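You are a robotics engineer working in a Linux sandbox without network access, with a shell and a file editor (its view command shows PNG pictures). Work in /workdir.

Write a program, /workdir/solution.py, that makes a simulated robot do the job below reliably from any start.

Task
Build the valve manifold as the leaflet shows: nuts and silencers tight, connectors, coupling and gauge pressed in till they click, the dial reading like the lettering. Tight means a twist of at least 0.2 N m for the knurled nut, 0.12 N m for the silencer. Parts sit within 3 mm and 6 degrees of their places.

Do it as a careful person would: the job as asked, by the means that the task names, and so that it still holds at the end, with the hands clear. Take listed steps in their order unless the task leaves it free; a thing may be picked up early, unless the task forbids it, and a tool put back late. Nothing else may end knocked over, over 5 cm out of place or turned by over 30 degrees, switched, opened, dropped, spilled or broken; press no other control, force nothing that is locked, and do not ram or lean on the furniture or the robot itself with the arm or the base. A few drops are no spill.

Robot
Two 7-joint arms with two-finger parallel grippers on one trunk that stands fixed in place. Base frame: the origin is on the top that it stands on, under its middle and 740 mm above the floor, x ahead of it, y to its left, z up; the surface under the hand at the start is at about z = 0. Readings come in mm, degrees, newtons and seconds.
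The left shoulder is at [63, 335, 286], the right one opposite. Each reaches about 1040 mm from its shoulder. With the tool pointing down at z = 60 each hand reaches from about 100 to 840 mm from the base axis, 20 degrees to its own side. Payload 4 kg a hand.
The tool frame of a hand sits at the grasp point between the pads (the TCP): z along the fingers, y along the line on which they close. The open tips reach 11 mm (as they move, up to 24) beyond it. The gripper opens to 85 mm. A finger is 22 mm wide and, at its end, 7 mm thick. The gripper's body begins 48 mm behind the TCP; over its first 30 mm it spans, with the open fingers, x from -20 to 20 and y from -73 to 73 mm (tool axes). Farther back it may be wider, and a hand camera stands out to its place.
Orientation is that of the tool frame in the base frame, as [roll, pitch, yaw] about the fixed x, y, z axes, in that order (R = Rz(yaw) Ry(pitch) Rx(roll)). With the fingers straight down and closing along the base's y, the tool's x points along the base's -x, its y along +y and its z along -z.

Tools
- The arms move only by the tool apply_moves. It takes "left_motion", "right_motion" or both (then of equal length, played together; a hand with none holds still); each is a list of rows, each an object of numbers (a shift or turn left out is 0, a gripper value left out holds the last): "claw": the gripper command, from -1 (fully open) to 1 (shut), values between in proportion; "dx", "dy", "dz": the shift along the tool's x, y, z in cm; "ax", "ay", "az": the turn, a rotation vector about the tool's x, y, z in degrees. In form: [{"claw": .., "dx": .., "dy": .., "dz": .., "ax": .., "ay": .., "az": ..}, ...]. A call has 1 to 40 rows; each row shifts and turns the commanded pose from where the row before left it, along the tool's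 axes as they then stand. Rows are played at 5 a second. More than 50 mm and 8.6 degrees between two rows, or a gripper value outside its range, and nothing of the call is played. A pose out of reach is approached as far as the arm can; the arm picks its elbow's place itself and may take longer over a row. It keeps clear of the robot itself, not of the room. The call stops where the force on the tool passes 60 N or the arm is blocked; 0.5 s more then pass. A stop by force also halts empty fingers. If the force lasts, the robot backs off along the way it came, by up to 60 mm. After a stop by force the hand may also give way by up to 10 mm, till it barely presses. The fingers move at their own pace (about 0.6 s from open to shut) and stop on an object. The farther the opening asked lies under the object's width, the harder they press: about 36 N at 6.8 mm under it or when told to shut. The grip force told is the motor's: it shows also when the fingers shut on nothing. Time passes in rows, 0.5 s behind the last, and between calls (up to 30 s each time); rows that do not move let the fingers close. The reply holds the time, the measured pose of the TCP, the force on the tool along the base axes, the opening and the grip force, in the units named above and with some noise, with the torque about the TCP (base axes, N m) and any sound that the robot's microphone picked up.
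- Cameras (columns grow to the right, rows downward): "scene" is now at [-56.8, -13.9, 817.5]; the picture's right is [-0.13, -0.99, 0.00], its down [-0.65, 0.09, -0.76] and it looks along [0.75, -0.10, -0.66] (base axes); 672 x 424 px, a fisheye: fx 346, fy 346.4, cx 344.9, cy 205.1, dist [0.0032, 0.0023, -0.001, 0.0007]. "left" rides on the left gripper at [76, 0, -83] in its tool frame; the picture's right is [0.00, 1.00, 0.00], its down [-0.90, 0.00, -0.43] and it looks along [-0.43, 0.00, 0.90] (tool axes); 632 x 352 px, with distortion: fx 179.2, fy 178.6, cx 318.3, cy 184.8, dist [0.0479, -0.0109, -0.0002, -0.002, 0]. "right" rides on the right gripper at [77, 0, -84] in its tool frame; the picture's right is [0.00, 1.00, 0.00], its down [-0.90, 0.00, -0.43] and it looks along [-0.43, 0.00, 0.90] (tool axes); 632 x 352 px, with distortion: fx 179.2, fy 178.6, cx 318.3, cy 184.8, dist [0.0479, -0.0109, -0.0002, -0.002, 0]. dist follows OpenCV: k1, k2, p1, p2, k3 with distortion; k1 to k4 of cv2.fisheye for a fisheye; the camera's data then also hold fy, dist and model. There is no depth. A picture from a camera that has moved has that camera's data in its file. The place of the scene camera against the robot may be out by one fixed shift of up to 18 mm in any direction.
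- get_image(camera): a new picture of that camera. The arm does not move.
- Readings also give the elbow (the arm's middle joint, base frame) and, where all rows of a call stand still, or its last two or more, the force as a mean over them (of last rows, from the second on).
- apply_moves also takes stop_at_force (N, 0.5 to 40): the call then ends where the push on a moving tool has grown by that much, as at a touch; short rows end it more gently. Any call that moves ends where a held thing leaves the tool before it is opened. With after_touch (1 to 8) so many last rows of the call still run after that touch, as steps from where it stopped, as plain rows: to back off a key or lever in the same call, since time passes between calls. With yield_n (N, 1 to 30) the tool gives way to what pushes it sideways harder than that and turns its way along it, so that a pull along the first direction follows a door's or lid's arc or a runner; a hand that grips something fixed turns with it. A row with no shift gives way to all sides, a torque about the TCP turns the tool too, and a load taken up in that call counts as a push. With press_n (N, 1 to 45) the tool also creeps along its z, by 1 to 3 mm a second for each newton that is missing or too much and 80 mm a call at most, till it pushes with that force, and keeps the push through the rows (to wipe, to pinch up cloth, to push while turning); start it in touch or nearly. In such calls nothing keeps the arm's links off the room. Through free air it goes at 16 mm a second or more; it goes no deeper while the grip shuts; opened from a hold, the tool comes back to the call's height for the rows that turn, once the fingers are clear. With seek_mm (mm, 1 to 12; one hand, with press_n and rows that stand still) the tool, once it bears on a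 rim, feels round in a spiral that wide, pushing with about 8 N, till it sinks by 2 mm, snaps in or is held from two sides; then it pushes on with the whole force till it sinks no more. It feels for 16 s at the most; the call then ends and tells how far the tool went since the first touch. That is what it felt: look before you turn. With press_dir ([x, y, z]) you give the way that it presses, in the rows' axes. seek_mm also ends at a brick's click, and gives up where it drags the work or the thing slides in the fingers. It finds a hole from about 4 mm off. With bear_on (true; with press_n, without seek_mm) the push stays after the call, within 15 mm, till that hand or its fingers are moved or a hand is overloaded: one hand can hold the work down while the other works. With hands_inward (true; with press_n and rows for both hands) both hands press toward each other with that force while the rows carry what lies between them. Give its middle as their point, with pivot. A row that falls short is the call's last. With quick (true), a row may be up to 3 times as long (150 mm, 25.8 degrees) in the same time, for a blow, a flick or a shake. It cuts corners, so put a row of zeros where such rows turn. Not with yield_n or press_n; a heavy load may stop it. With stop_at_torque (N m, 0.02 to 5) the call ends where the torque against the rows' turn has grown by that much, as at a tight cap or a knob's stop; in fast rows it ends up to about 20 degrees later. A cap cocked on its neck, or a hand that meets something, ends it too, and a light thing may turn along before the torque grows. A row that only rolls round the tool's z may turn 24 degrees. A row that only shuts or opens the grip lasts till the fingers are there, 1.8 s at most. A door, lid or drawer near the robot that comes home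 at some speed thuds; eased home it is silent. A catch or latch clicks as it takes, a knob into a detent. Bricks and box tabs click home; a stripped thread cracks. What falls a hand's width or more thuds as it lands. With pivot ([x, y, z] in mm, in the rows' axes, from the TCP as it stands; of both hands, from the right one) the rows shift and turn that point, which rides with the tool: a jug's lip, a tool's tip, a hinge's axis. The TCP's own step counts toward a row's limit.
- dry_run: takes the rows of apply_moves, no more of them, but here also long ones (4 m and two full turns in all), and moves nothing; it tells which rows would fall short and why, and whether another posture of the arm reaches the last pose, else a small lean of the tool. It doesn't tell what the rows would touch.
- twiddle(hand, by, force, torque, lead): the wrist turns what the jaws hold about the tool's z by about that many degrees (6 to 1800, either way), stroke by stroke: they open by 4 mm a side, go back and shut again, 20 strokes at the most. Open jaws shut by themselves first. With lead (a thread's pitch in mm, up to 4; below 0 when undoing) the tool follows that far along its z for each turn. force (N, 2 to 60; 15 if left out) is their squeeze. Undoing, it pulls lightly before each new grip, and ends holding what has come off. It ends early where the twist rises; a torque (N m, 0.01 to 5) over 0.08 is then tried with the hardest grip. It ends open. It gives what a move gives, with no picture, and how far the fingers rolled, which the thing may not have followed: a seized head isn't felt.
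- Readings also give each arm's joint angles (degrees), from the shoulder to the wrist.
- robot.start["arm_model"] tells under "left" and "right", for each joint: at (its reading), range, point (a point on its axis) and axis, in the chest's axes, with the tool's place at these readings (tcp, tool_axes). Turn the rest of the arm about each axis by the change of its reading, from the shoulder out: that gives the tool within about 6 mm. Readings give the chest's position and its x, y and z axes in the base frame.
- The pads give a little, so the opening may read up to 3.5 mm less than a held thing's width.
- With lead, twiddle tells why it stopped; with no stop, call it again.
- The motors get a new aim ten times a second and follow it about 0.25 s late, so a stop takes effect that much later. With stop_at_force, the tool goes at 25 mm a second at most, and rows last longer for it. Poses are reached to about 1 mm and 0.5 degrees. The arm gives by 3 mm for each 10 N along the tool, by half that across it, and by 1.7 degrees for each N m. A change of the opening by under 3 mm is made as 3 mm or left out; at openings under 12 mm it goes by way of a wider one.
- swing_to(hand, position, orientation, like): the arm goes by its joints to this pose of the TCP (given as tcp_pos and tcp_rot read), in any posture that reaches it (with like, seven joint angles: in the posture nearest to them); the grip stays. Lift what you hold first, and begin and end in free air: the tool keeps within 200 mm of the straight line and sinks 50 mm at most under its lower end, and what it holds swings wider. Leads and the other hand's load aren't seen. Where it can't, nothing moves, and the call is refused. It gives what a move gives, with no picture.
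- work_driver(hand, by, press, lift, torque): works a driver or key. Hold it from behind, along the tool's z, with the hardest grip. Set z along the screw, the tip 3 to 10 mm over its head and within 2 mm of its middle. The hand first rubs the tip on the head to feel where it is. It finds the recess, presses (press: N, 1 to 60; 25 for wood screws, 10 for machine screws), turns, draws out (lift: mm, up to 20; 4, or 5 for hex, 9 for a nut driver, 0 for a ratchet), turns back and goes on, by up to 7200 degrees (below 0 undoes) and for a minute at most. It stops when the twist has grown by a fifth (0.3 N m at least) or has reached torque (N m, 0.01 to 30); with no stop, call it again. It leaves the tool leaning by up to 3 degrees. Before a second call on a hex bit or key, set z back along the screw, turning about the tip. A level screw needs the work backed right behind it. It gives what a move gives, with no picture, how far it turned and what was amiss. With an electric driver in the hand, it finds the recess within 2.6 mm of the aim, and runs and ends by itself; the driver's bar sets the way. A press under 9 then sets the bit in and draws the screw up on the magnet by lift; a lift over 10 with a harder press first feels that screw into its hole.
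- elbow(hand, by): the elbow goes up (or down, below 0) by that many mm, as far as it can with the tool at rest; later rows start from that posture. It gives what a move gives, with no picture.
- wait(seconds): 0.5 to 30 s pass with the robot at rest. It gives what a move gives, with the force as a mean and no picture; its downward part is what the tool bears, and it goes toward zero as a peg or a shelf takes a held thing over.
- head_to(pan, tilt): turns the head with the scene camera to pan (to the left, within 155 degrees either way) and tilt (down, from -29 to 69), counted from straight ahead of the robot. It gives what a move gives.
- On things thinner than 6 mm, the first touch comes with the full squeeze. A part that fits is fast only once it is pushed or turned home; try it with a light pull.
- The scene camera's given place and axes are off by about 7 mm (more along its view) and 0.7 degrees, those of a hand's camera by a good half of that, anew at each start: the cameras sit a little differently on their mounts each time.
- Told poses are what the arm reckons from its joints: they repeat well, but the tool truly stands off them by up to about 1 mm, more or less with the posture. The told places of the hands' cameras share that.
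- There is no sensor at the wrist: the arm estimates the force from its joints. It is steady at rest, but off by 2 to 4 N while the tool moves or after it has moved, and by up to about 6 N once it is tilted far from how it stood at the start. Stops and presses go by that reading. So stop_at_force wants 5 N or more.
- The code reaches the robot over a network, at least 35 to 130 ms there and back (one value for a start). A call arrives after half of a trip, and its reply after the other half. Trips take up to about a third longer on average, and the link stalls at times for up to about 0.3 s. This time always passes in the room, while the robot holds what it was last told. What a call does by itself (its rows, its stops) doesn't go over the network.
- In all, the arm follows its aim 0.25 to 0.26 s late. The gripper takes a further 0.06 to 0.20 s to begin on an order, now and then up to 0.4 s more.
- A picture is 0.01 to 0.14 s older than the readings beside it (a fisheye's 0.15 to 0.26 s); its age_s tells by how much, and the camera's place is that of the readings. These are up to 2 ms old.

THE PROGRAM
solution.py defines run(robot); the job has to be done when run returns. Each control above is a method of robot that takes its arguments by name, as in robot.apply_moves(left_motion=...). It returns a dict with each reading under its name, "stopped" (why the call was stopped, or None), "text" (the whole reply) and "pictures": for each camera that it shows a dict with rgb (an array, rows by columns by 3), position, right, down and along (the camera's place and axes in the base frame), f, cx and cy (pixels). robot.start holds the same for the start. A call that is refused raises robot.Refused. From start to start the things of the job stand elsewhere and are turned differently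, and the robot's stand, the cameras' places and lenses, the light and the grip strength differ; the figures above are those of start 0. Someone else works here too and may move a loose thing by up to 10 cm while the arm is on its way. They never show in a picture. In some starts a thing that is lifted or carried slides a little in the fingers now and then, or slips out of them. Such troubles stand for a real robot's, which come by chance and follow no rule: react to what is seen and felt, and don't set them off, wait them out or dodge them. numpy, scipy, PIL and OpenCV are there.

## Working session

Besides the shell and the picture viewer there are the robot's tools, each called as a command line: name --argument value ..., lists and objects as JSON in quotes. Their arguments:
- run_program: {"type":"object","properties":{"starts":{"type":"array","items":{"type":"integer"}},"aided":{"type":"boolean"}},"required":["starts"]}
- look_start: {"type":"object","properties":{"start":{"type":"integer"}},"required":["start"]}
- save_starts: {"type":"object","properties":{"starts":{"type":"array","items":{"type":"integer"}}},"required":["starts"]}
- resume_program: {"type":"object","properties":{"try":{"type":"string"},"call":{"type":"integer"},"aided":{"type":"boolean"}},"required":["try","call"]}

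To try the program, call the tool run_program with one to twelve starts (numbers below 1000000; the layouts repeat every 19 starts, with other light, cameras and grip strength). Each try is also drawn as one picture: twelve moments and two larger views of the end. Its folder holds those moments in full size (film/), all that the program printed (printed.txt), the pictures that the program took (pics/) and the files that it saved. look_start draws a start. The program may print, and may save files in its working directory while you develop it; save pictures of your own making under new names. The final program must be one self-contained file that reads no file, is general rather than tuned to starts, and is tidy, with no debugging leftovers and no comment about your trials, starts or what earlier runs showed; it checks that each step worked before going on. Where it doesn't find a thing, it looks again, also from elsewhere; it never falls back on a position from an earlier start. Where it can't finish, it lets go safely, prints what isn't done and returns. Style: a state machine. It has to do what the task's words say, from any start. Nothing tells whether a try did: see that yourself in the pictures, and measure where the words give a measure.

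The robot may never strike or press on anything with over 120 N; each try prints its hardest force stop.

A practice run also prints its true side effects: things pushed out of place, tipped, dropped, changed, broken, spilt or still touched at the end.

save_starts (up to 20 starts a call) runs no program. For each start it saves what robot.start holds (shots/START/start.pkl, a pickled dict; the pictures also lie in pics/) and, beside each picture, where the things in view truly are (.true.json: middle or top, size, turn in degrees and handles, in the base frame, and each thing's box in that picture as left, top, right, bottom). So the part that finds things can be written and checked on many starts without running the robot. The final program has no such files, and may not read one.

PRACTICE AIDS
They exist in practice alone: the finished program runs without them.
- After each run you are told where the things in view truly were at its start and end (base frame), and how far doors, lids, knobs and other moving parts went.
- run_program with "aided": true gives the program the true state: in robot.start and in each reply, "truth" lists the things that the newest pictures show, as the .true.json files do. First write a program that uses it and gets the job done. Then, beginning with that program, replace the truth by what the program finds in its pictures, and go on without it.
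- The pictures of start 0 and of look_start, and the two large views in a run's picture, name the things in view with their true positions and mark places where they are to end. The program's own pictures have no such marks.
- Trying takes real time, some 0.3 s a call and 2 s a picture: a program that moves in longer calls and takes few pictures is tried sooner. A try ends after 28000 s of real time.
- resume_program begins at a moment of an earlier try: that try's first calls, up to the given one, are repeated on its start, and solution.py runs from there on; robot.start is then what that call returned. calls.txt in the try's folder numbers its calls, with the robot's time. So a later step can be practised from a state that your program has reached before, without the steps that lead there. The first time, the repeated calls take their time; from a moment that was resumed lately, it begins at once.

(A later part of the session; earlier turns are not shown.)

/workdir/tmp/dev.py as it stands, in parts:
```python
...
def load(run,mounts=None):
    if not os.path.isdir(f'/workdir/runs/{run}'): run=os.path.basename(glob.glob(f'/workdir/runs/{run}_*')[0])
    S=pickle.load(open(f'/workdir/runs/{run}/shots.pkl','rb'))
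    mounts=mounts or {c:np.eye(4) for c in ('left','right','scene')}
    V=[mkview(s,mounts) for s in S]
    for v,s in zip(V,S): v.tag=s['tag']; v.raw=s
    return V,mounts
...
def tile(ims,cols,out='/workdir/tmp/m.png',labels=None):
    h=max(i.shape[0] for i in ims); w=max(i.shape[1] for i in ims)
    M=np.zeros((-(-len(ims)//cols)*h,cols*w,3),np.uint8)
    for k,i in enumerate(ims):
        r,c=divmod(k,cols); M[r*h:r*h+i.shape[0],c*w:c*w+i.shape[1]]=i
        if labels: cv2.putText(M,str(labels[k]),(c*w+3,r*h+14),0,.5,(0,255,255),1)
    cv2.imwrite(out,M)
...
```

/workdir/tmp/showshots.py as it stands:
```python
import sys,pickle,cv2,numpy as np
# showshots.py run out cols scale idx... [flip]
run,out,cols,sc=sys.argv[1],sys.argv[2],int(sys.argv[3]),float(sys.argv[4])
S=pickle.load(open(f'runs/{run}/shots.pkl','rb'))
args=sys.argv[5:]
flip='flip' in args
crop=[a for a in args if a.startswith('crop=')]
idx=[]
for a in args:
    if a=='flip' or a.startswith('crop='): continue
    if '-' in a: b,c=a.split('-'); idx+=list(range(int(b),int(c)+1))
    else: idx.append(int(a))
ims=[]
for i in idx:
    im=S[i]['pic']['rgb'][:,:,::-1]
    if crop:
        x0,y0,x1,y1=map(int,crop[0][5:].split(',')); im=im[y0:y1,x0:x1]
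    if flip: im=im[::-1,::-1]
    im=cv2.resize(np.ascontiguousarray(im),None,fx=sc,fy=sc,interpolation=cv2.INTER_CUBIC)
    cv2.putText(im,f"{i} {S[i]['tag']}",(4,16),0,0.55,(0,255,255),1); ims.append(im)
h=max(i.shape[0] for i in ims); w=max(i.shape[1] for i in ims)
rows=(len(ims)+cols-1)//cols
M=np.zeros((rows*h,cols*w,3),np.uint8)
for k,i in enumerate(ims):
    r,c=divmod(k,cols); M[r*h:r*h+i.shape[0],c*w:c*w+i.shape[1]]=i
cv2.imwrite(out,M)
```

run_program --starts '[29,30,31,32,33,34,35,36,37]' --aided true

```text
start 29: the program ran to its end; ended at 24 s after 16 calls; force stops 0; side effects: none; picture: runs/009_start29/film.png
truly, at the start (base frame, mm): valve manifold middle [371.0, 267.0, 49.0], turned 54.0 degrees; seal plate middle [613.0, 600.0, 31.0], turned -130.0 degrees; valve body middle [670.0, 552.0, 37.0], turned -130.0 degrees; solenoid coil middle [746.0, 490.0, 38.0], turned -130.0 degrees; seal plate middle [574.0, 553.0, 31.0], turned -130.0 degrees; valve body middle [631.0, 505.0, 37.0], turned -130.0 degrees; solenoid coil middle [707.0, 443.0, 38.0], turned -130.0 degrees; seal plate middle [535.0, 506.0, 31.0], turned -130.0 degrees; valve body middle [593.0, 458.0, 37.0], turned -130.0 degrees; solenoid coil middle [668.0, 396.0, 38.0], turned -130.0 degrees; knurled nut middle [200.0, 169.0, 29.0], turned 135.0 degrees; coil connector middle [247.0, 122.0, 31.0], turned -135.0 degrees; knurled nut middle [157.0, 126.0, 29.0], turned 135.0 degrees; coil connector middle [75.0, 41.0, 12.0], turned 157.0 degrees; knurled nut middle [114.0, 83.0, 29.0], turned 135.0 degrees; coil connector middle [99.0, -8.0, 12.0], turned -11.0 degrees
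truly, at the end (base frame, mm): valve manifold middle [371.0, 267.0, 49.0], turned 54.0 degrees; seal plate middle [613.0, 600.0, 31.0], turned -130.0 degrees; valve body middle [670.0, 552.0, 37.0], turned -130.0 degrees; solenoid coil middle [746.0, 490.0, 38.0], turned -130.0 degrees; seal plate middle [574.0, 553.0, 31.0], turned -130.0 degrees; valve body middle [631.0, 505.0, 37.0], turned -130.0 degrees; solenoid coil middle [707.0, 443.0, 38.0], turned -130.0 degrees; seal plate middle [535.0, 506.0, 31.0], turned -130.0 degrees; valve body middle [593.0, 458.0, 37.0], turned -130.0 degrees; solenoid coil middle [668.0, 396.0, 38.0], turned -130.0 degrees; knurled nut middle [200.0, 169.0, 29.0], turned 135.0 degrees; coil connector middle [247.0, 122.0, 31.0], turned -135.0 degrees; knurled nut middle [157.0, 126.0, 29.0], turned 135.0 degrees; coil connector middle [75.0, 41.0, 12.0], turned 157.0 degrees; knurled nut middle [114.0, 83.0, 29.0], turned 135.0 degrees; coil connector middle [99.0, -8.0, 12.0], turned -11.0 degrees
[] 1.6
[] 3.2
[] 4.8
t19.2 p[129.7, 540.2, 360.0] r[-179.8, 0.0, -109.8] F[1.7, -0.3, 0.0] T[0.05, 0.22, 0.11] w85.2 g0.1 st:None t19.2 p[270.0, -260.5, 360.0] r[-179.7, 0.0, 0.0] F[1.1, -0.5, -1.0] T[0.15, 0.11, -0.01] w85.2 g0.1 st:None [-81.6, -12.5, -6.9, 107.4, -1.7, 85.1, -175.2] [17.8, -12.7, 0.2, 107.6, -0.3, 85.0, -17.6]

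start 30: the program ran to its end; ended at 23 s after 16 calls; force stops 0; side effects: none; picture: runs/009_start30/film.png
truly, at the start (base frame, mm): valve manifold middle [303.0, 263.0, 49.0], turned -26.0 degrees; seal plate middle [600.0, 601.0, 31.0], turned -120.0 degrees; valve body middle [664.0, 563.0, 37.0], turned -120.0 degrees; solenoid coil middle [749.0, 514.0, 38.0], turned -120.0 degrees; seal plate middle [569.0, 549.0, 31.0], turned -120.0 degrees; valve body middle [633.0, 511.0, 37.0], turned -120.0 degrees; solenoid coil middle [718.0, 461.0, 38.0], turned -120.0 degrees; seal plate middle [538.0, 496.0, 31.0], turned -120.0 degrees; valve body middle [602.0, 458.0, 37.0], turned -120.0 degrees; solenoid coil middle [687.0, 408.0, 38.0], turned -120.0 degrees; knurled nut middle [200.0, 169.0, 29.0], turned 135.0 degrees; coil connector middle [247.0, 122.0, 31.0], turned -135.0 degrees; knurled nut middle [157.0, 126.0, 29.0], turned 135.0 degrees; coil connector middle [248.0, -106.0, 12.0], turned -12.0 degrees; knurled nut middle [114.0, 83.0, 29.0], turned 135.0 degrees; coil connector middle [161.0, 36.0, 31.0], turned -135.0 degrees
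truly, at the end (base frame, mm): valve manifold middle [303.0, 263.0, 49.0], turned -26.0 degrees; seal plate middle [600.0, 601.0, 31.0], turned -120.0 degrees; valve body middle [664.0, 563.0, 37.0], turned -120.0 degrees; solenoid coil middle [749.0, 514.0, 38.0], turned -120.0 degrees; seal plate middle [569.0, 549.0, 31.0], turned -120.0 degrees; valve body middle [633.0, 511.0, 37.0], turned -120.0 degrees; solenoid coil middle [718.0, 461.0, 38.0], turned -120.0 degrees; seal plate middle [538.0, 496.0, 31.0], turned -120.0 degrees; valve body middle [602.0, 458.0, 37.0], turned -120.0 degrees; solenoid coil middle [687.0, 408.0, 38.0], turned -120.0 degrees; knurled nut middle [200.0, 169.0, 29.0], turned 135.0 degrees; coil connector middle [247.0, 122.0, 31.0], turned -135.0 degrees; knurled nut middle [157.0, 126.0, 29.0], turned 135.0 degrees; coil connector middle [248.0, -106.0, 12.0], turned -12.0 degrees; knurled nut middle [114.0, 83.0, 29.0], turned 135.0 degrees; coil connector middle [161.0, 36.0, 31.0], turned -135.0 degrees
[] 1.8
[] 3.5
[] 5.2
t18.5 p[130.2, 539.6, 359.9] r[179.8, -0.1, -110.3] F[0.7, -0.3, -0.2] T[0.09, 0.29, 0.11] w85.1 g0.0 st:None t18.5 p[269.9, -260.0, 359.9] r[-180.0, -0.1, 0.0] F[0.9, -0.1, -0.7] T[-0.1, 0.15, 0.07] w85.1 g0.1 st:None [-80.5, -12.5, -6.6, 107.3, -1.2, 85.1, -175.6] [19.2, -12.7, 0.8, 107.6, 0.2, 85.0, -18.4]

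start 31: the program ran to its end; ended at 24 s after 16 calls; force stops 0; side effects: none; picture: runs/009_start31/film.png
truly, at the start (base frame, mm): valve manifold middle [390.0, 401.0, 49.0], turned -178.0 degrees; seal plate middle [660.0, 623.0, 31.0], turned -129.0 degrees; valve body middle [718.0, 575.0, 37.0], turned -129.0 degrees; solenoid coil middle [794.0, 514.0, 38.0], turned -129.0 degrees; seal plate middle [621.0, 575.0, 31.0], turned -129.0 degrees; valve body middle [679.0, 528.0, 37.0], turned -129.0 degrees; solenoid coil middle [755.0, 466.0, 38.0], turned -129.0 degrees; seal plate middle [583.0, 528.0, 31.0], turned -129.0 degrees; valve body middle [641.0, 481.0, 37.0], turned -129.0 degrees; solenoid coil middle [717.0, 419.0, 38.0], turned -129.0 degrees; knurled nut middle [200.0, 169.0, 29.0], turned 135.0 degrees; coil connector middle [280.0, 162.0, 12.0], turned -126.0 degrees; knurled nut middle [157.0, 126.0, 29.0], turned 135.0 degrees; coil connector middle [204.0, 79.0, 31.0], turned -135.0 degrees; knurled nut middle [114.0, 83.0, 29.0], turned 135.0 degrees; coil connector middle [161.0, 36.0, 31.0], turned -135.0 degrees
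truly, at the end (base frame, mm): valve manifold middle [390.0, 401.0, 49.0], turned -178.0 degrees; seal plate middle [660.0, 623.0, 31.0], turned -129.0 degrees; valve body middle [718.0, 575.0, 37.0], turned -129.0 degrees; solenoid coil middle [794.0, 514.0, 38.0], turned -129.0 degrees; seal plate middle [621.0, 575.0, 31.0], turned -129.0 degrees; valve body middle [679.0, 528.0, 37.0], turned -129.0 degrees; solenoid coil middle [755.0, 466.0, 38.0], turned -129.0 degrees; seal plate middle [583.0, 528.0, 31.0], turned -129.0 degrees; valve body middle [641.0, 481.0, 37.0], turned -129.0 degrees; solenoid coil middle [717.0, 419.0, 38.0], turned -129.0 degrees; knurled nut middle [200.0, 169.0, 29.0], turned 135.0 degrees; coil connector middle [280.0, 162.0, 12.0], turned -126.0 degrees; knurled nut middle [157.0, 126.0, 29.0], turned 135.0 degrees; coil connector middle [204.0, 79.0, 31.0], turned -135.0 degrees; knurled nut middle [114.0, 83.0, 29.0], turned 135.0 degrees; coil connector middle [161.0, 36.0, 31.0], turned -135.0 degrees
[] 2.1
[] 3.8
[] 5.5
t19.6 p[130.3, 539.7, 360.6] r[-179.7, 0.0, -110.3] F[1.7, -0.6, 0.2] T[-0.08, 0.17, -0.01] w85.2 g0.0 st:None t19.6 p[269.8, -259.5, 360.3] r[179.9, 0.1, 0.3] F[-0.9, 1.3, -0.1] T[-0.29, -0.08, 0.1] w85.2 g0.0 st:None [-81.2, -12.6, -6.6, 107.3, -1.7, 85.3, -174.8] [16.3, -12.5, -1.5, 107.4, -0.3, 85.2, -17.4]

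start 32: the program ran to its end; ended at 23 s after 16 calls; force stops 0; side effects: none; picture: runs/009_start32/film.png
truly, at the start (base frame, mm): valve manifold middle [392.0, 247.0, 49.0], turned -54.0 degrees; seal plate middle [625.0, 544.0, 31.0], turned -160.0 degrees; valve body middle [651.0, 474.0, 37.0], turned -160.0 degrees; solenoid coil middle [685.0, 382.0, 38.0], turned -160.0 degrees; seal plate middle [568.0, 523.0, 31.0], turned -160.0 degrees; valve body middle [594.0, 452.0, 37.0], turned -160.0 degrees; solenoid coil middle [628.0, 360.0, 38.0], turned -160.0 degrees; seal plate middle [511.0, 502.0, 31.0], turned -160.0 degrees; valve body middle [537.0, 431.0, 37.0], turned -160.0 degrees; solenoid coil middle [571.0, 339.0, 38.0], turned -160.0 degrees; knurled nut middle [200.0, 169.0, 29.0], turned 135.0 degrees; coil connector middle [364.0, 77.0, 12.0], turned 53.0 degrees; knurled nut middle [157.0, 126.0, 29.0], turned 135.0 degrees; coil connector middle [204.0, 79.0, 31.0], turned -135.0 degrees; knurled nut middle [114.0, 83.0, 29.0], turned 135.0 degrees; coil connector middle [232.0, -107.0, 12.0], turned -79.0 degrees
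truly, at the end (base frame, mm): valve manifold middle [392.0, 247.0, 49.0], turned -54.0 degrees; seal plate middle [625.0, 544.0, 31.0], turned -160.0 degrees; valve body middle [651.0, 474.0, 37.0], turned -160.0 degrees; solenoid coil middle [685.0, 382.0, 38.0], turned -160.0 degrees; seal plate middle [568.0, 523.0, 31.0], turned -160.0 degrees; valve body middle [594.0, 452.0, 37.0], turned -160.0 degrees; solenoid coil middle [628.0, 360.0, 38.0], turned -160.0 degrees; seal plate middle [511.0, 502.0, 31.0], turned -160.0 degrees; valve body middle [537.0, 431.0, 37.0], turned -160.0 degrees; solenoid coil middle [571.0, 339.0, 38.0], turned -160.0 degrees; knurled nut middle [200.0, 169.0, 29.0], turned 135.0 degrees; coil connector middle [364.0, 77.0, 12.0], turned 53.0 degrees; knurled nut middle [157.0, 126.0, 29.0], turned 135.0 degrees; coil connector middle [204.0, 79.0, 31.0], turned -135.0 degrees; knurled nut middle [114.0, 83.0, 29.0], turned 135.0 degrees; coil connector middle [232.0, -107.0, 12.0], turned -79.0 degrees
[] 1.6
[] 3.3
[] 4.9
t18.6 p[130.0, 539.7, 360.5] r[180.0, 0.0, -110.2] F[1.7, 0.4, -1.1] T[0.13, 0.21, 0.19] w85.1 g0.0 st:None t18.6 p[269.9, -260.2, 360.0] r[-179.9, -0.1, 0.0] F[0.0, 0.6, -1.3] T[-0.1, -0.07, 0.2] w85.1 g0.1 st:None [-81.2, -12.6, -6.8, 107.3, -1.5, 85.2, -175.1] [17.2, -12.7, -0.5, 107.6, -0.2, 85.0, -17.8]

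start 33: the program ran to its end; ended at 36 s after 16 calls; force stops 0; side effects: none; picture: runs/009_start33/film.png
truly, at the start (base frame, mm): valve manifold middle [323.0, -195.0, 49.0], turned -19.0 degrees; seal plate middle [226.0, 188.0, 31.0], turned -95.0 degrees; valve body middle [301.0, 182.0, 37.0], turned -95.0 degrees; solenoid coil middle [399.0, 173.0, 38.0], turned -95.0 degrees; seal plate middle [221.0, 127.0, 31.0], turned -95.0 degrees; valve body middle [296.0, 121.0, 37.0], turned -95.0 degrees; solenoid coil middle [393.0, 112.0, 38.0], turned -95.0 degrees; seal plate middle [216.0, 67.0, 31.0], turned -95.0 degrees; valve body middle [290.0, 60.0, 37.0], turned -95.0 degrees; solenoid coil middle [388.0, 52.0, 38.0], turned -95.0 degrees; knurled nut middle [213.0, -340.0, 29.0], turned 178.0 degrees; coil connector middle [279.0, -343.0, 31.0], turned -92.0 degrees; knurled nut middle [210.0, -401.0, 29.0], turned 178.0 degrees; coil connector middle [276.0, -404.0, 31.0], turned -92.0 degrees; knurled nut middle [208.0, -462.0, 29.0], turned 178.0 degrees; coil connector middle [274.0, -465.0, 31.0], turned -92.0 degrees
truly, at the end (base frame, mm): valve manifold middle [323.0, -195.0, 49.0], turned -19.0 degrees; seal plate middle [226.0, 188.0, 31.0], turned -95.0 degrees; valve body middle [301.0, 182.0, 37.0], turned -95.0 degrees; solenoid coil middle [399.0, 173.0, 38.0], turned -95.0 degrees; seal plate middle [221.0, 127.0, 31.0], turned -95.0 degrees; valve body middle [296.0, 121.0, 37.0], turned -95.0 degrees; solenoid coil middle [393.0, 112.0, 38.0], turned -95.0 degrees; seal plate middle [216.0, 67.0, 31.0], turned -95.0 degrees; valve body middle [290.0, 60.0, 37.0], turned -95.0 degrees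; solenoid coil middle [388.0, 52.0, 38.0], turned -95.0 degrees; knurled nut middle [213.0, -340.0, 29.0], turned 178.0 degrees; coil connector middle [279.0, -343.0, 31.0], turned -92.0 degrees; knurled nut middle [210.0, -401.0, 29.0], turned 178.0 degrees; coil connector middle [276.0, -404.0, 31.0], turned -92.0 degrees; knurled nut middle [208.0, -462.0, 29.0], turned 178.0 degrees; coil connector middle [274.0, -465.0, 31.0], turned -92.0 degrees
[] 1.2
[] 3.0
[] 4.7
t31.2 p[130.4, 539.9, 359.8] r[179.9, 0.3, -110.1] F[0.3, 0.4, 0.1] T[0.25, 0.0, 0.07] w85.2 g0.1 st:None t31.2 p[269.6, -260.0, 360.3] r[180.0, -0.3, -0.1] F[2.2, -0.1, 0.4] T[0.19, 0.39, 0.19] w85.2 g0.0 st:None [-80.5, -12.8, -6.5, 107.5, -1.3, 84.8, -175.6] [19.0, -12.9, 0.5, 107.7, 0.3, 84.9, -18.6]

start 34: the program ran to its end; ended at 24 s after 16 calls; force stops 0; side effects: none; picture: runs/009_start34/film.png
truly, at the start (base frame, mm): valve manifold middle [456.0, 332.0, 49.0], turned -91.0 degrees; seal plate middle [641.0, 609.0, 31.0], turned -127.0 degrees; valve body middle [701.0, 564.0, 37.0], turned -127.0 degrees; solenoid coil middle [779.0, 505.0, 38.0], turned -127.0 degrees; seal plate middle [604.0, 560.0, 31.0], turned -127.0 degrees; valve body middle [664.0, 515.0, 37.0], turned -127.0 degrees; solenoid coil middle [743.0, 456.0, 38.0], turned -127.0 degrees; seal plate middle [567.0, 511.0, 31.0], turned -127.0 degrees; valve body middle [628.0, 466.0, 37.0], turned -127.0 degrees; solenoid coil middle [706.0, 408.0, 38.0], turned -127.0 degrees; knurled nut middle [200.0, 169.0, 29.0], turned 135.0 degrees; coil connector middle [141.0, -20.0, 12.0], turned -147.0 degrees; knurled nut middle [157.0, 126.0, 29.0], turned 135.0 degrees; coil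 connector middle [372.0, 78.0, 12.0], turned -146.0 degrees; knurled nut middle [114.0, 83.0, 29.0], turned 135.0 degrees; coil connector middle [161.0, 36.0, 31.0], turned -135.0 degrees
truly, at the end (base frame, mm): valve manifold middle [456.0, 332.0, 49.0], turned -91.0 degrees; seal plate middle [641.0, 609.0, 31.0], turned -127.0 degrees; valve body middle [701.0, 564.0, 37.0], turned -127.0 degrees; solenoid coil middle [779.0, 505.0, 38.0], turned -127.0 degrees; seal plate middle [604.0, 560.0, 31.0], turned -127.0 degrees; valve body middle [664.0, 515.0, 37.0], turned -127.0 degrees; solenoid coil middle [743.0, 456.0, 38.0], turned -127.0 degrees; seal plate middle [567.0, 511.0, 31.0], turned -127.0 degrees; valve body middle [628.0, 466.0, 37.0], turned -127.0 degrees; solenoid coil middle [706.0, 408.0, 38.0], turned -127.0 degrees; knurled nut middle [200.0, 169.0, 29.0], turned 135.0 degrees; coil connector middle [141.0, -20.0, 12.0], turned -147.0 degrees; knurled nut middle [157.0, 126.0, 29.0], turned 135.0 degrees; coil connector middle [372.0, 78.0, 12.0], turned -146.0 degrees; knurled nut middle [114.0, 83.0, 29.0], turned 135.0 degrees; coil connector middle [161.0, 36.0, 31.0], turned -135.0 degrees
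[] 1.6
[] 3.2
[] 4.8
t20.1 p[130.3, 540.3, 360.2] r[179.9, 0.2, -110.1] F[-0.2, 2.3, -0.4] T[-0.35, 0.03, 0.02] w85.3 g0.1 st:None t20.1 p[270.1, -259.5, 359.7] r[180.0, 0.1, 0.2] F[-1.2, 2.9, -0.3] T[-0.34, -0.31, 0.06] w85.3 g0.1 st:None [-81.2, -12.7, -6.9, 107.4, -1.4, 85.0, -175.4] [16.4, -12.5, -1.3, 107.5, -0.3, 85.1, -17.5]

start 35: the program ran to its end; ended at 38 s after 16 calls; force stops 0; side effects: none; picture: runs/009_start35/film.png
truly, at the start (base frame, mm): valve manifold middle [235.0, 35.0, 49.0], turned -107.0 degrees; seal plate middle [253.0, 420.0, 31.0], turned -108.0 degrees; valve body middle [325.0, 397.0, 37.0], turned -108.0 degrees; solenoid coil middle [418.0, 368.0, 38.0], turned -108.0 degrees; seal plate middle [235.0, 362.0, 31.0], turned -108.0 degrees; valve body middle [306.0, 339.0, 37.0], turned -108.0 degrees; solenoid coil middle [400.0, 310.0, 38.0], turned -108.0 degrees; seal plate middle [216.0, 304.0, 31.0], turned -108.0 degrees; valve body middle [288.0, 281.0, 37.0], turned -108.0 degrees; solenoid coil middle [381.0, 252.0, 38.0], turned -108.0 degrees; knurled nut middle [227.0, -267.0, 29.0], turned -176.0 degrees; coil connector middle [293.0, -263.0, 31.0], turned -86.0 degrees; knurled nut middle [231.0, -328.0, 29.0], turned -176.0 degrees; coil connector middle [297.0, -324.0, 31.0], turned -86.0 degrees; knurled nut middle [235.0, -389.0, 29.0], turned -176.0 degrees; coil connector middle [301.0, -384.0, 31.0], turned -86.0 degrees
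truly, at the end (base frame, mm): valve manifold middle [235.0, 35.0, 49.0], turned -107.0 degrees; seal plate middle [253.0, 420.0, 31.0], turned -108.0 degrees; valve body middle [325.0, 397.0, 37.0], turned -108.0 degrees; solenoid coil middle [418.0, 368.0, 38.0], turned -108.0 degrees; seal plate middle [235.0, 362.0, 31.0], turned -108.0 degrees; valve body middle [306.0, 339.0, 37.0], turned -108.0 degrees; solenoid coil middle [400.0, 310.0, 38.0], turned -108.0 degrees; seal plate middle [216.0, 304.0, 31.0], turned -108.0 degrees; valve body middle [288.0, 281.0, 37.0], turned -108.0 degrees; solenoid coil middle [381.0, 252.0, 38.0], turned -108.0 degrees; knurled nut middle [227.0, -267.0, 29.0], turned -176.0 degrees; coil connector middle [293.0, -263.0, 31.0], turned -86.0 degrees; knurled nut middle [231.0, -328.0, 29.0], turned -176.0 degrees; coil connector middle [297.0, -324.0, 31.0], turned -86.0 degrees; knurled nut middle [235.0, -389.0, 29.0], turned -176.0 degrees; coil connector middle [301.0, -384.0, 31.0], turned -86.0 degrees
[] 1.7
[] 3.4
[] 5.0
t33.2 p[129.9, 539.7, 360.2] r[-179.8, -0.1, -110.2] F[1.7, -0.2, -0.5] T[0.0, 0.3, -0.01] w85.3 g0.0 st:None t33.2 p[270.2, -260.2, 360.3] r[179.7, 0.0, 0.0] F[1.8, -1.8, -0.8] T[0.19, 0.38, 0.16] w85.3 g0.0 st:None [-82.1, -12.5, -7.4, 107.2, -1.7, 85.3, -174.8] [17.0, -12.5, -1.0, 107.4, 0.0, 85.2, -18.0]

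start 36: the program ran to its end; ended at 27 s after 16 calls; force stops 0; side effects: none; picture: runs/009_start36/film.png
truly, at the start (base frame, mm): valve manifold middle [249.0, 51.0, 49.0], turned -161.0 degrees; seal plate middle [169.0, 416.0, 31.0], turned -81.0 degrees; valve body middle [243.0, 428.0, 37.0], turned -81.0 degrees; solenoid coil middle [340.0, 442.0, 38.0], turned -81.0 degrees; seal plate middle [178.0, 356.0, 31.0], turned -81.0 degrees; valve body middle [252.0, 367.0, 37.0], turned -81.0 degrees; solenoid coil middle [349.0, 382.0, 38.0], turned -81.0 degrees; seal plate middle [188.0, 296.0, 31.0], turned -81.0 degrees; valve body middle [262.0, 307.0, 37.0], turned -81.0 degrees; solenoid coil middle [359.0, 322.0, 38.0], turned -81.0 degrees; knurled nut middle [172.0, -189.0, 29.0], turned -180.0 degrees; coil connector middle [281.0, -114.0, 12.0], turned 178.0 degrees; knurled nut middle [172.0, -250.0, 29.0], turned 180.0 degrees; coil connector middle [340.0, -395.0, 12.0], turned -26.0 degrees; knurled nut middle [172.0, -311.0, 29.0], turned -180.0 degrees; coil connector middle [238.0, -311.0, 31.0], turned -90.0 degrees
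truly, at the end (base frame, mm): valve manifold middle [249.0, 51.0, 49.0], turned -161.0 degrees; seal plate middle [169.0, 416.0, 31.0], turned -81.0 degrees; valve body middle [243.0, 428.0, 37.0], turned -81.0 degrees; solenoid coil middle [340.0, 442.0, 38.0], turned -81.0 degrees; seal plate middle [178.0, 356.0, 31.0], turned -81.0 degrees; valve body middle [252.0, 367.0, 37.0], turned -81.0 degrees; solenoid coil middle [349.0, 382.0, 38.0], turned -81.0 degrees; seal plate middle [188.0, 296.0, 31.0], turned -81.0 degrees; valve body middle [262.0, 307.0, 37.0], turned -81.0 degrees; solenoid coil middle [359.0, 322.0, 38.0], turned -81.0 degrees; knurled nut middle [172.0, -189.0, 29.0], turned -180.0 degrees; coil connector middle [281.0, -114.0, 12.0], turned 178.0 degrees; knurled nut middle [172.0, -250.0, 29.0], turned 180.0 degrees; coil connector middle [340.0, -395.0, 12.0], turned -26.0 degrees; knurled nut middle [172.0, -311.0, 29.0], turned -180.0 degrees; coil connector middle [238.0, -311.0, 31.0], turned -90.0 degrees
[] 1.7
[] 3.5
[] 5.3
t21.9 p[130.3, 540.2, 360.4] r[-179.9, -0.2, -110.2] F[0.5, -0.6, 0.4] T[0.14, 0.23, 0.01] w85.2 g0.0 st:None t21.9 p[269.7, -260.3, 359.6] r[-179.9, -0.1, 0.1] F[-0.2, 1.0, -1.0] T[-0.01, 0.21, 0.14] w85.2 g0.0 st:None [-80.4, -12.4, -6.3, 107.2, -1.4, 85.3, -175.4] [17.1, -12.7, -0.6, 107.6, -0.2, 84.9, -17.6]

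start 37: the program ran to its end; ended at 25 s after 16 calls; force stops 0; side effects: none; picture: runs/009_start37/film.png
truly, at the start (base frame, mm): valve manifold middle [383.0, 312.0, 49.0], turned 172.0 degrees; seal plate middle [649.0, 590.0, 31.0], turned -153.0 degrees; valve body middle [683.0, 524.0, 37.0], turned -153.0 degrees; solenoid coil middle [728.0, 436.0, 38.0], turned -153.0 degrees; seal plate middle [595.0, 562.0, 31.0], turned -153.0 degrees; valve body middle [629.0, 495.0, 37.0], turned -153.0 degrees; solenoid coil middle [674.0, 408.0, 38.0], turned -153.0 degrees; seal plate middle [540.0, 534.0, 31.0], turned -153.0 degrees; valve body middle [575.0, 467.0, 37.0], turned -153.0 degrees; solenoid coil middle [620.0, 380.0, 38.0], turned -153.0 degrees; knurled nut middle [207.0, 175.0, 29.0], turned 138.0 degrees; coil connector middle [325.0, 139.0, 12.0], turned -130.0 degrees; knurled nut middle [166.0, 130.0, 29.0], turned 138.0 degrees; coil connector middle [407.0, 34.0, 12.0], turned 120.0 degrees; knurled nut middle [126.0, 85.0, 29.0], turned 138.0 degrees; coil connector middle [175.0, 41.0, 31.0], turned -132.0 degrees
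truly, at the end (base frame, mm): valve manifold middle [383.0, 312.0, 49.0], turned 172.0 degrees; seal plate middle [649.0, 590.0, 31.0], turned -153.0 degrees; valve body middle [683.0, 524.0, 37.0], turned -153.0 degrees; solenoid coil middle [728.0, 436.0, 38.0], turned -153.0 degrees; seal plate middle [595.0, 562.0, 31.0], turned -153.0 degrees; valve body middle [629.0, 495.0, 37.0], turned -153.0 degrees; solenoid coil middle [674.0, 408.0, 38.0], turned -153.0 degrees; seal plate middle [540.0, 534.0, 31.0], turned -153.0 degrees; valve body middle [575.0, 467.0, 37.0], turned -153.0 degrees; solenoid coil middle [620.0, 380.0, 38.0], turned -153.0 degrees; knurled nut middle [207.0, 175.0, 29.0], turned 138.0 degrees; coil connector middle [325.0, 139.0, 12.0], turned -130.0 degrees; knurled nut middle [166.0, 130.0, 29.0], turned 138.0 degrees; coil connector middle [407.0, 34.0, 12.0], turned 120.0 degrees; knurled nut middle [126.0, 85.0, 29.0], turned 138.0 degrees; coil connector middle [175.0, 41.0, 31.0], turned -132.0 degrees
[] 2.0
[] 3.6
[] 5.2
t20.6 p[130.1, 540.4, 359.7] r[-180.0, -0.1, -110.1] F[0.0, -0.6, 2.7] T[0.16, -0.05, 0.09] w85.1 g0.0 st:None t20.6 p[270.3, -260.0, 360.1] r[180.0, -0.3, -0.1] F[1.0, 0.1, -0.8] T[0.13, 0.31, -0.08] w85.1 g0.1 st:None [-80.7, -12.4, -6.5, 107.3, -1.4, 85.1, -175.4] [18.5, -12.8, 0.2, 107.7, 0.2, 84.8, -18.4]
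```

```bash
cd /workdir; cat > tmp/o3.py <<'EOF'
exec(open('/workdir/tmp/dev.py').read())
ims=[]
for r in ('008_start19','008_start23','008_start26'):
    V,M=load(r)
    for v in V[6:9]: ims.append(cv2.resize(v.rgb[:,:,::-1],None,fx=.9,fy=.9,interpolation=cv2.INTER_AREA))
tile(ims,3)
EOF
python tmp/o3.py; cat runs/008_start19/calls.txt runs/008_start23/calls.txt | grep -v -e head -e get_im
```

```text
7 6.1 s apply_moves
8 7.0 s apply_moves
9 23.8 s swing_to
10 31.3 s swing_to
7 6.2 s apply_moves
8 7.3 s apply_moves
9 10.3 s swing_to
10 18.4 s swing_to
```

View /workdir/tmp/m.png

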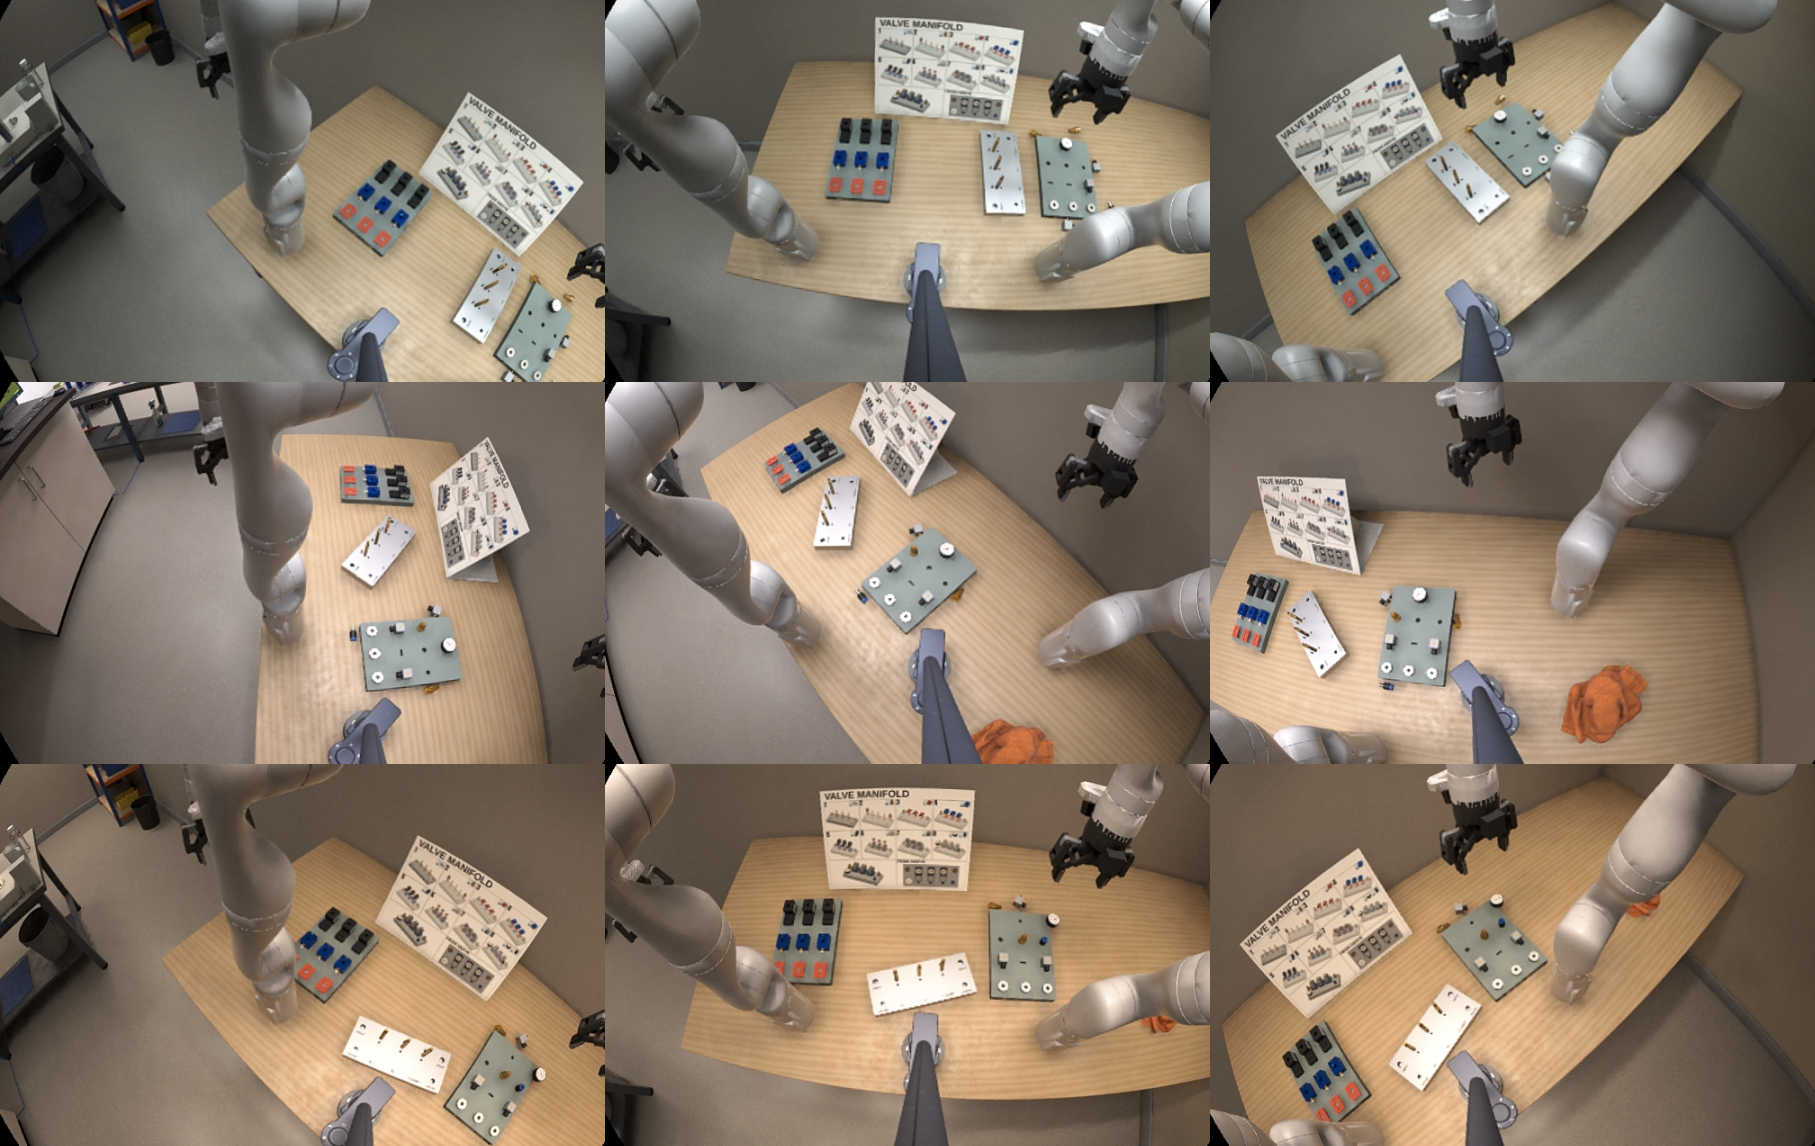

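```bash
cd /workdir; python - <<'EOF'
import pickle,json,numpy as np
s=pickle.load(open('shots/12/start.pkl','rb'))
for a in ('left','right'):
    m=s['arm_model'][a]
    print(a,{k:(v if k!='joints' else None) for k,v in m.items()} if isinstance(m,dict) else m)
    if isinstance(m,dict) and 'joints' in m:
        for j in m['joints']: print(j)
import math
for i in range(19):
    t=json.load(open(f'shots/{i}/pics/000_scene.true.json'))['things']
    p=[x for x in t if x['name']=='valve manifold']
    if not p:
        for c in ('left','right'):
            p=p or [x for x in json.load(open(f'shots/{i}/pics/000_{c}.true.json'))['things'] if x['name']=='valve manifold']
    p=p[0]; c,sn=math.cos(math.radians(p['yaw'])),math.sin(math.radians(p['yaw']))
    out=[]
    for x,y,z in ((-111,30,52),(111,30,52),(-58,22,108),(0,22,108),(58,22,108)):
        q=np.array([p['centre'][0]+c*x-sn*y,p['centre'][1]+sn*x+c*y,z+309.5])
        out.append('%3d/%3d'%tuple(np.linalg.norm(q-[60,sy,286]) for sy in (330,-330)))
    print(i,p['centre'][:2],p['yaw'],'  '.join(out))
EOF
```

```text
left {'at': [6.01, 17.59, 37.35, 81.83, -10.55, 84.13, -148.92], 'range': [[-175.0, 175.0], [-126.0, 126.0], [-175.0, 175.0], [2.0, 145.0], [-175.0, 175.0], [-117.0, 117.0], [-175.0, 175.0]], 'point': [[60.0, 330.0, -128.3], [60.6, 335.3, 0.0], [124.5, 335.0, 200.6], [190.8, 323.0, 399.9], [371.5, 424.7, 377.4], [461.8, 479.0, 366.6], [461.7, 479.0, 199.1]], 'axis': [[0.0, 0.0, -1.0], [0.1046, 0.9945, 0.0], [0.3006, -0.0316, 0.9532], [-0.4919, 0.8511, 0.1833], [0.8515, 0.5142, -0.1024], [-0.5168, 0.8561, 0.0012], [-0.0008, 0.0009, -1.0]], 'slides': [False, False, False, False, False, False, False], 'tcp': [461.6, 479.1, 57.1], 'tool_axes': [[-1.0, -0.0007, 0.0008], [-0.0007, 1.0, 0.0009], [-0.0008, 0.0009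, -1.0]]}
right {'at': [48.22, 22.19, 0.82, 75.36, -0.33, 82.43, 132.52], 'range': [[-175.0, 175.0], [-126.0, 126.0], [-175.0, 175.0], [2.0, 145.0], [-175.0, 175.0], [-117.0, 117.0], [-175.0, 175.0]], 'point': [[60.0, -330.0, -128.3], [64.0, -333.6, 0.0], [121.7, -278.6, 194.8], [169.9, -215.0, 389.6], [305.0, -58.5, 362.2], [376.0, 18.9, 348.2], [375.8, 19.1, 180.8]], 'axis': [[0.0, 0.0, 1.0], [-0.7458, 0.6662, 0.0], [-0.2516, -0.2817, -0.9259], [-0.7369, 0.676, -0.0054], [-0.6707, -0.73, 0.1314], [-0.7364, 0.6766, 0.0003], [0.0, -0.0004, 1.0]], 'slides': [False, False, False, False, False, False, False], 'tcp': [375.8, 19.2, 38.7], 'tool_axes': [[-1.0, 0.001, 0.0], [0.001, 1.0, 0.0004], [0.0, 0.0004, -1.0]]}
0 [320.0, -192.0] 3.0 524/231  615/415  557/286  578/331  603/379
1 [204.0, -4.0] -91.0 294/476  483/285  348/438  395/388  445/340
2 [318.0, 75.0] -24.0 259/512  467/541  328/514  379/518  431/529
3 [259.0, -194.0] -48.0 452/290  661/313  515/293  568/293  622/305
4 [428.0, 308.0] 5.0 265/709  482/831  335/735  388/766  443/799
5 [224.0, 46.0] -128.0 342/518  414/304  357/480  372/426  395/372
6 [480.0, 303.0] 93.0 426/658  400/839  430/712  420/758  417/805
7 [167.0, 18.0] -72.0 234/479  448/312  303/444  356/399  410/358
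8 [409.0, 258.0] -136.0 456/788  344/573  429/746  397/690  371/635
9 [247.0, -199.0] -51.0 452/284  663/297  516/285  569/282  623/291
10 [371.0, 267.0] 54.0 270/574  362/791  306/633  325/689  352/745
11 [303.0, 263.0] -26.0 173/690  374/677  240/681  288/675  339/674
12 [390.0, 401.0] -178.0 450/835  235/734  413/820  359/793  306/769
13 [392.0, 247.0] -54.0 301/747  455/661  342/722  380/698  422/677
14 [323.0, -195.0] -19.0 495/271  657/405  546/306  586/338  629/376
15 [456.0, 332.0] -91.0 448/886  444/698  443/843  438/793  440/745
16 [235.0, 35.0] -107.0 317/524  450/312  350/483  382/429  420/375
17 [249.0, 51.0] -161.0 414/499  364/338  399/473  381/430  372/392
18 [383.0, 312.0] 172.0 439/738  224/665  402/731  348/710  295/693
```

```bash
cd /workdir; grep -E "^\[" runs/004_start16/printed.txt | cut -c1-100 | head -20; grep -A22 "swing like" runs/004_start16/printed.txt | head -24 | cut -c1-160; python tmp/showshots.py 005_start16 tmp/m.png 4 2.2 0 2 4 6 crop=220,0,420,260 flip
```

```text
[0.3, 0, 0] [300.3 100.  250. ] t7.6 p[300.3, 99.9, 249.9] r[179.8, -0.1, 179.9] F[0.1, 0.1, 0.9] T[
[0.3, 0, 0] [300.6 100.  250. ] t8.4 p[300.3, 99.9, 249.9] r[179.8, -0.1, 179.9] F[0.2, 0.1, 0.8] T[
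[0.3, 0, 0] [300.9 100.  250. ] t9.2 p[301.0, 100.0, 249.8] r[179.8, -0.1, 179.9] F[-0.1, 0.1, 0.9] 
[-1, 0, 0] [299.9 100.  250. ] t9.9 p[300.0, 99.9, 249.8] r[179.8, -0.1, 179.9] F[0.2, 0.5, 1.6] T[-
[0, 0.5, 0] [299.9 100.5 250. ] t10.8 p[300.0, 99.9, 249.8] r[179.8, -0.1, 179.9] F[0.2, 0.5, 1.7] T
[0, 0.5, 0] [299.9 101.  250. ] t11.5 p[300.3, 101.2, 249.7] r[179.8, -0.1, 179.9] F[0.5, 0.1, 1.3] 
[0, -2, 0] [299.9  99.  250. ] t12.3 p[299.8, 99.1, 249.8] r[179.8, -0.1, 179.9] F[0.2, 1.9, 0.7] T[
[0, 0, 0.5] [299.9  99.  250.5] t13.1 p[299.8, 99.0, 250.5] r[179.8, -0.1, 179.9] F[0.0, 1.6, 0.3] T
[0, 0, 0.5] [299.9  99.  251. ] t13.9 p[299.8, 99.0, 250.4] r[179.8, -0.1, 179.9] F[0.0, 1.4, 0.4] T
[0, 0, -2] [299.9  99.  249. ] t14.7 p[300.2, 99.0, 249.1] r[179.8, -0.1, 179.9] F[-0.2, 0.7, 1.1] T
[0, 0, 0] [299.9  99.  249. ] t15.5 p[300.2, 99.0, 249.0] r[179.8, -0.1, 179.9] F[-0.3, 0.7, 1.3] T[
[0, 0, 0] [299.9  99.  249. ] t16.2 p[300.2, 99.0, 249.1] r[179.8, -0.1, 179.9] F[-0.2, 0.8, 1.3] T[
[20, 0, 0] [319.9  99.  249. ] t17.0 p[319.5, 99.3, 249.3] r[179.8, -0.3, 179.9] F[-0.5, 0.2, 0.2] T
[0, 0, 0] [319.9  99.  249. ] t17.8 p[320.2, 99.3, 248.9] r[179.8, -0.1, 179.9] F[-1.4, 0.1, 0.5] T[
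[-20, 0, 0] [299.9  99.  249. ] t18.6 p[299.4, 98.9, 249.0] r[179.8, 0.0, 179.8] F[0.7, 0.3, 0.8] T[
[0, 0, 0] [299.9  99.  249. ] t19.4 p[299.6, 99.0, 249.0] r[179.8, -0.1, 179.9] F[0.8, 0.2, 0.7] T[-
[0, 0, -50] [299.9  99.  199. ] t20.4 p[300.0, 98.5, 198.7] r[179.7, -0.2, 179.9] F[-0.8, 1.5, 1.9] 
[0, 0, 0] [299.9  99.  199. ] t21.1 p[300.0, 98.5, 199.2] r[179.8, -0.1, 179.9] F[-0.7, 1.3, 1.9] T[
[0, 0, 50] [299.9  99.  249. ] t22.2 p[299.8, 99.0, 249.1] r[180.0, 0.0, 179.9] F[0.5, 1.2, 1.5] T[-
swing like [ 44.   7.   0. 110.   0.  63. 136.] -> [40.5, 7.5, -3.5, 109.8, 0.6, 63.0, 135.9] t6.8 p[300.2, 99.7, 250.0] r[179.8, -0.1, 179.9] F[0.2, 0.1, 0.9] 
time: 6.8
left_tcp_pos: [300.2, 99.7, 250.0]
left_tcp_rot: [179.8, -0.1, 179.9]
left_wrist_force: [0.2, 0.1, 0.9]
left_wrist_torque: [0.01, 0.32, -0.18]
left_gripper_width: 85.1
left_grasp_force: 0.0
left_joint angles: [40.5, 7.5, -3.5, 109.8, 0.6, 63.0, 135.9]
left_elbow: [104.9, 299.1, 703.1]
right_tcp_pos: [399.5, -350.3, 300.1]
right_tcp_rot: [180.0, 0.1, 180.0]
right_wrist_force: [-1.4, -0.2, -0.3]
right_wrist_torque: [0.0, -0.29, -0.13]
right_gripper_width: 85.1
right_grasp_force: 0.0
right_joint angles: [-46.0, 9.6, -49.1, 101.0, 7.6, 72.7, 175.1]
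right_elbow: [100.1, -381.9, 701.9]
chest position: [0.1, 0.1, 285.8]
chest axes: [[1.0, 0.0, 0.0], [0.0, 1.0, 0.0], [0.0, 0.0, 1.0]]
head pan, tilt: [-12.0, 52.0]
[0.3, 0, 0] [300.3 100.  250. ] t7.6 p[300.3, 99.9, 249.9] r[179.8, -0.1, 179.9] F[0.1, 0.1, 0.9] T[0.01, 0.31, -0.17] w85.1 g0.1 st:None [40.5, 7.5, -3.5, 109.
[0.3, 0, 0] [300.6 100.  250. ] t8.4 p[300.3, 99.9, 249.9] r[179.8, -0.1, 179.9] F[0.2, 0.1, 0.8] T[0.01, 0.32, -0.17] w85.1 g0.0 st:None [40.5, 7.5, -3.5, 109.
--
```

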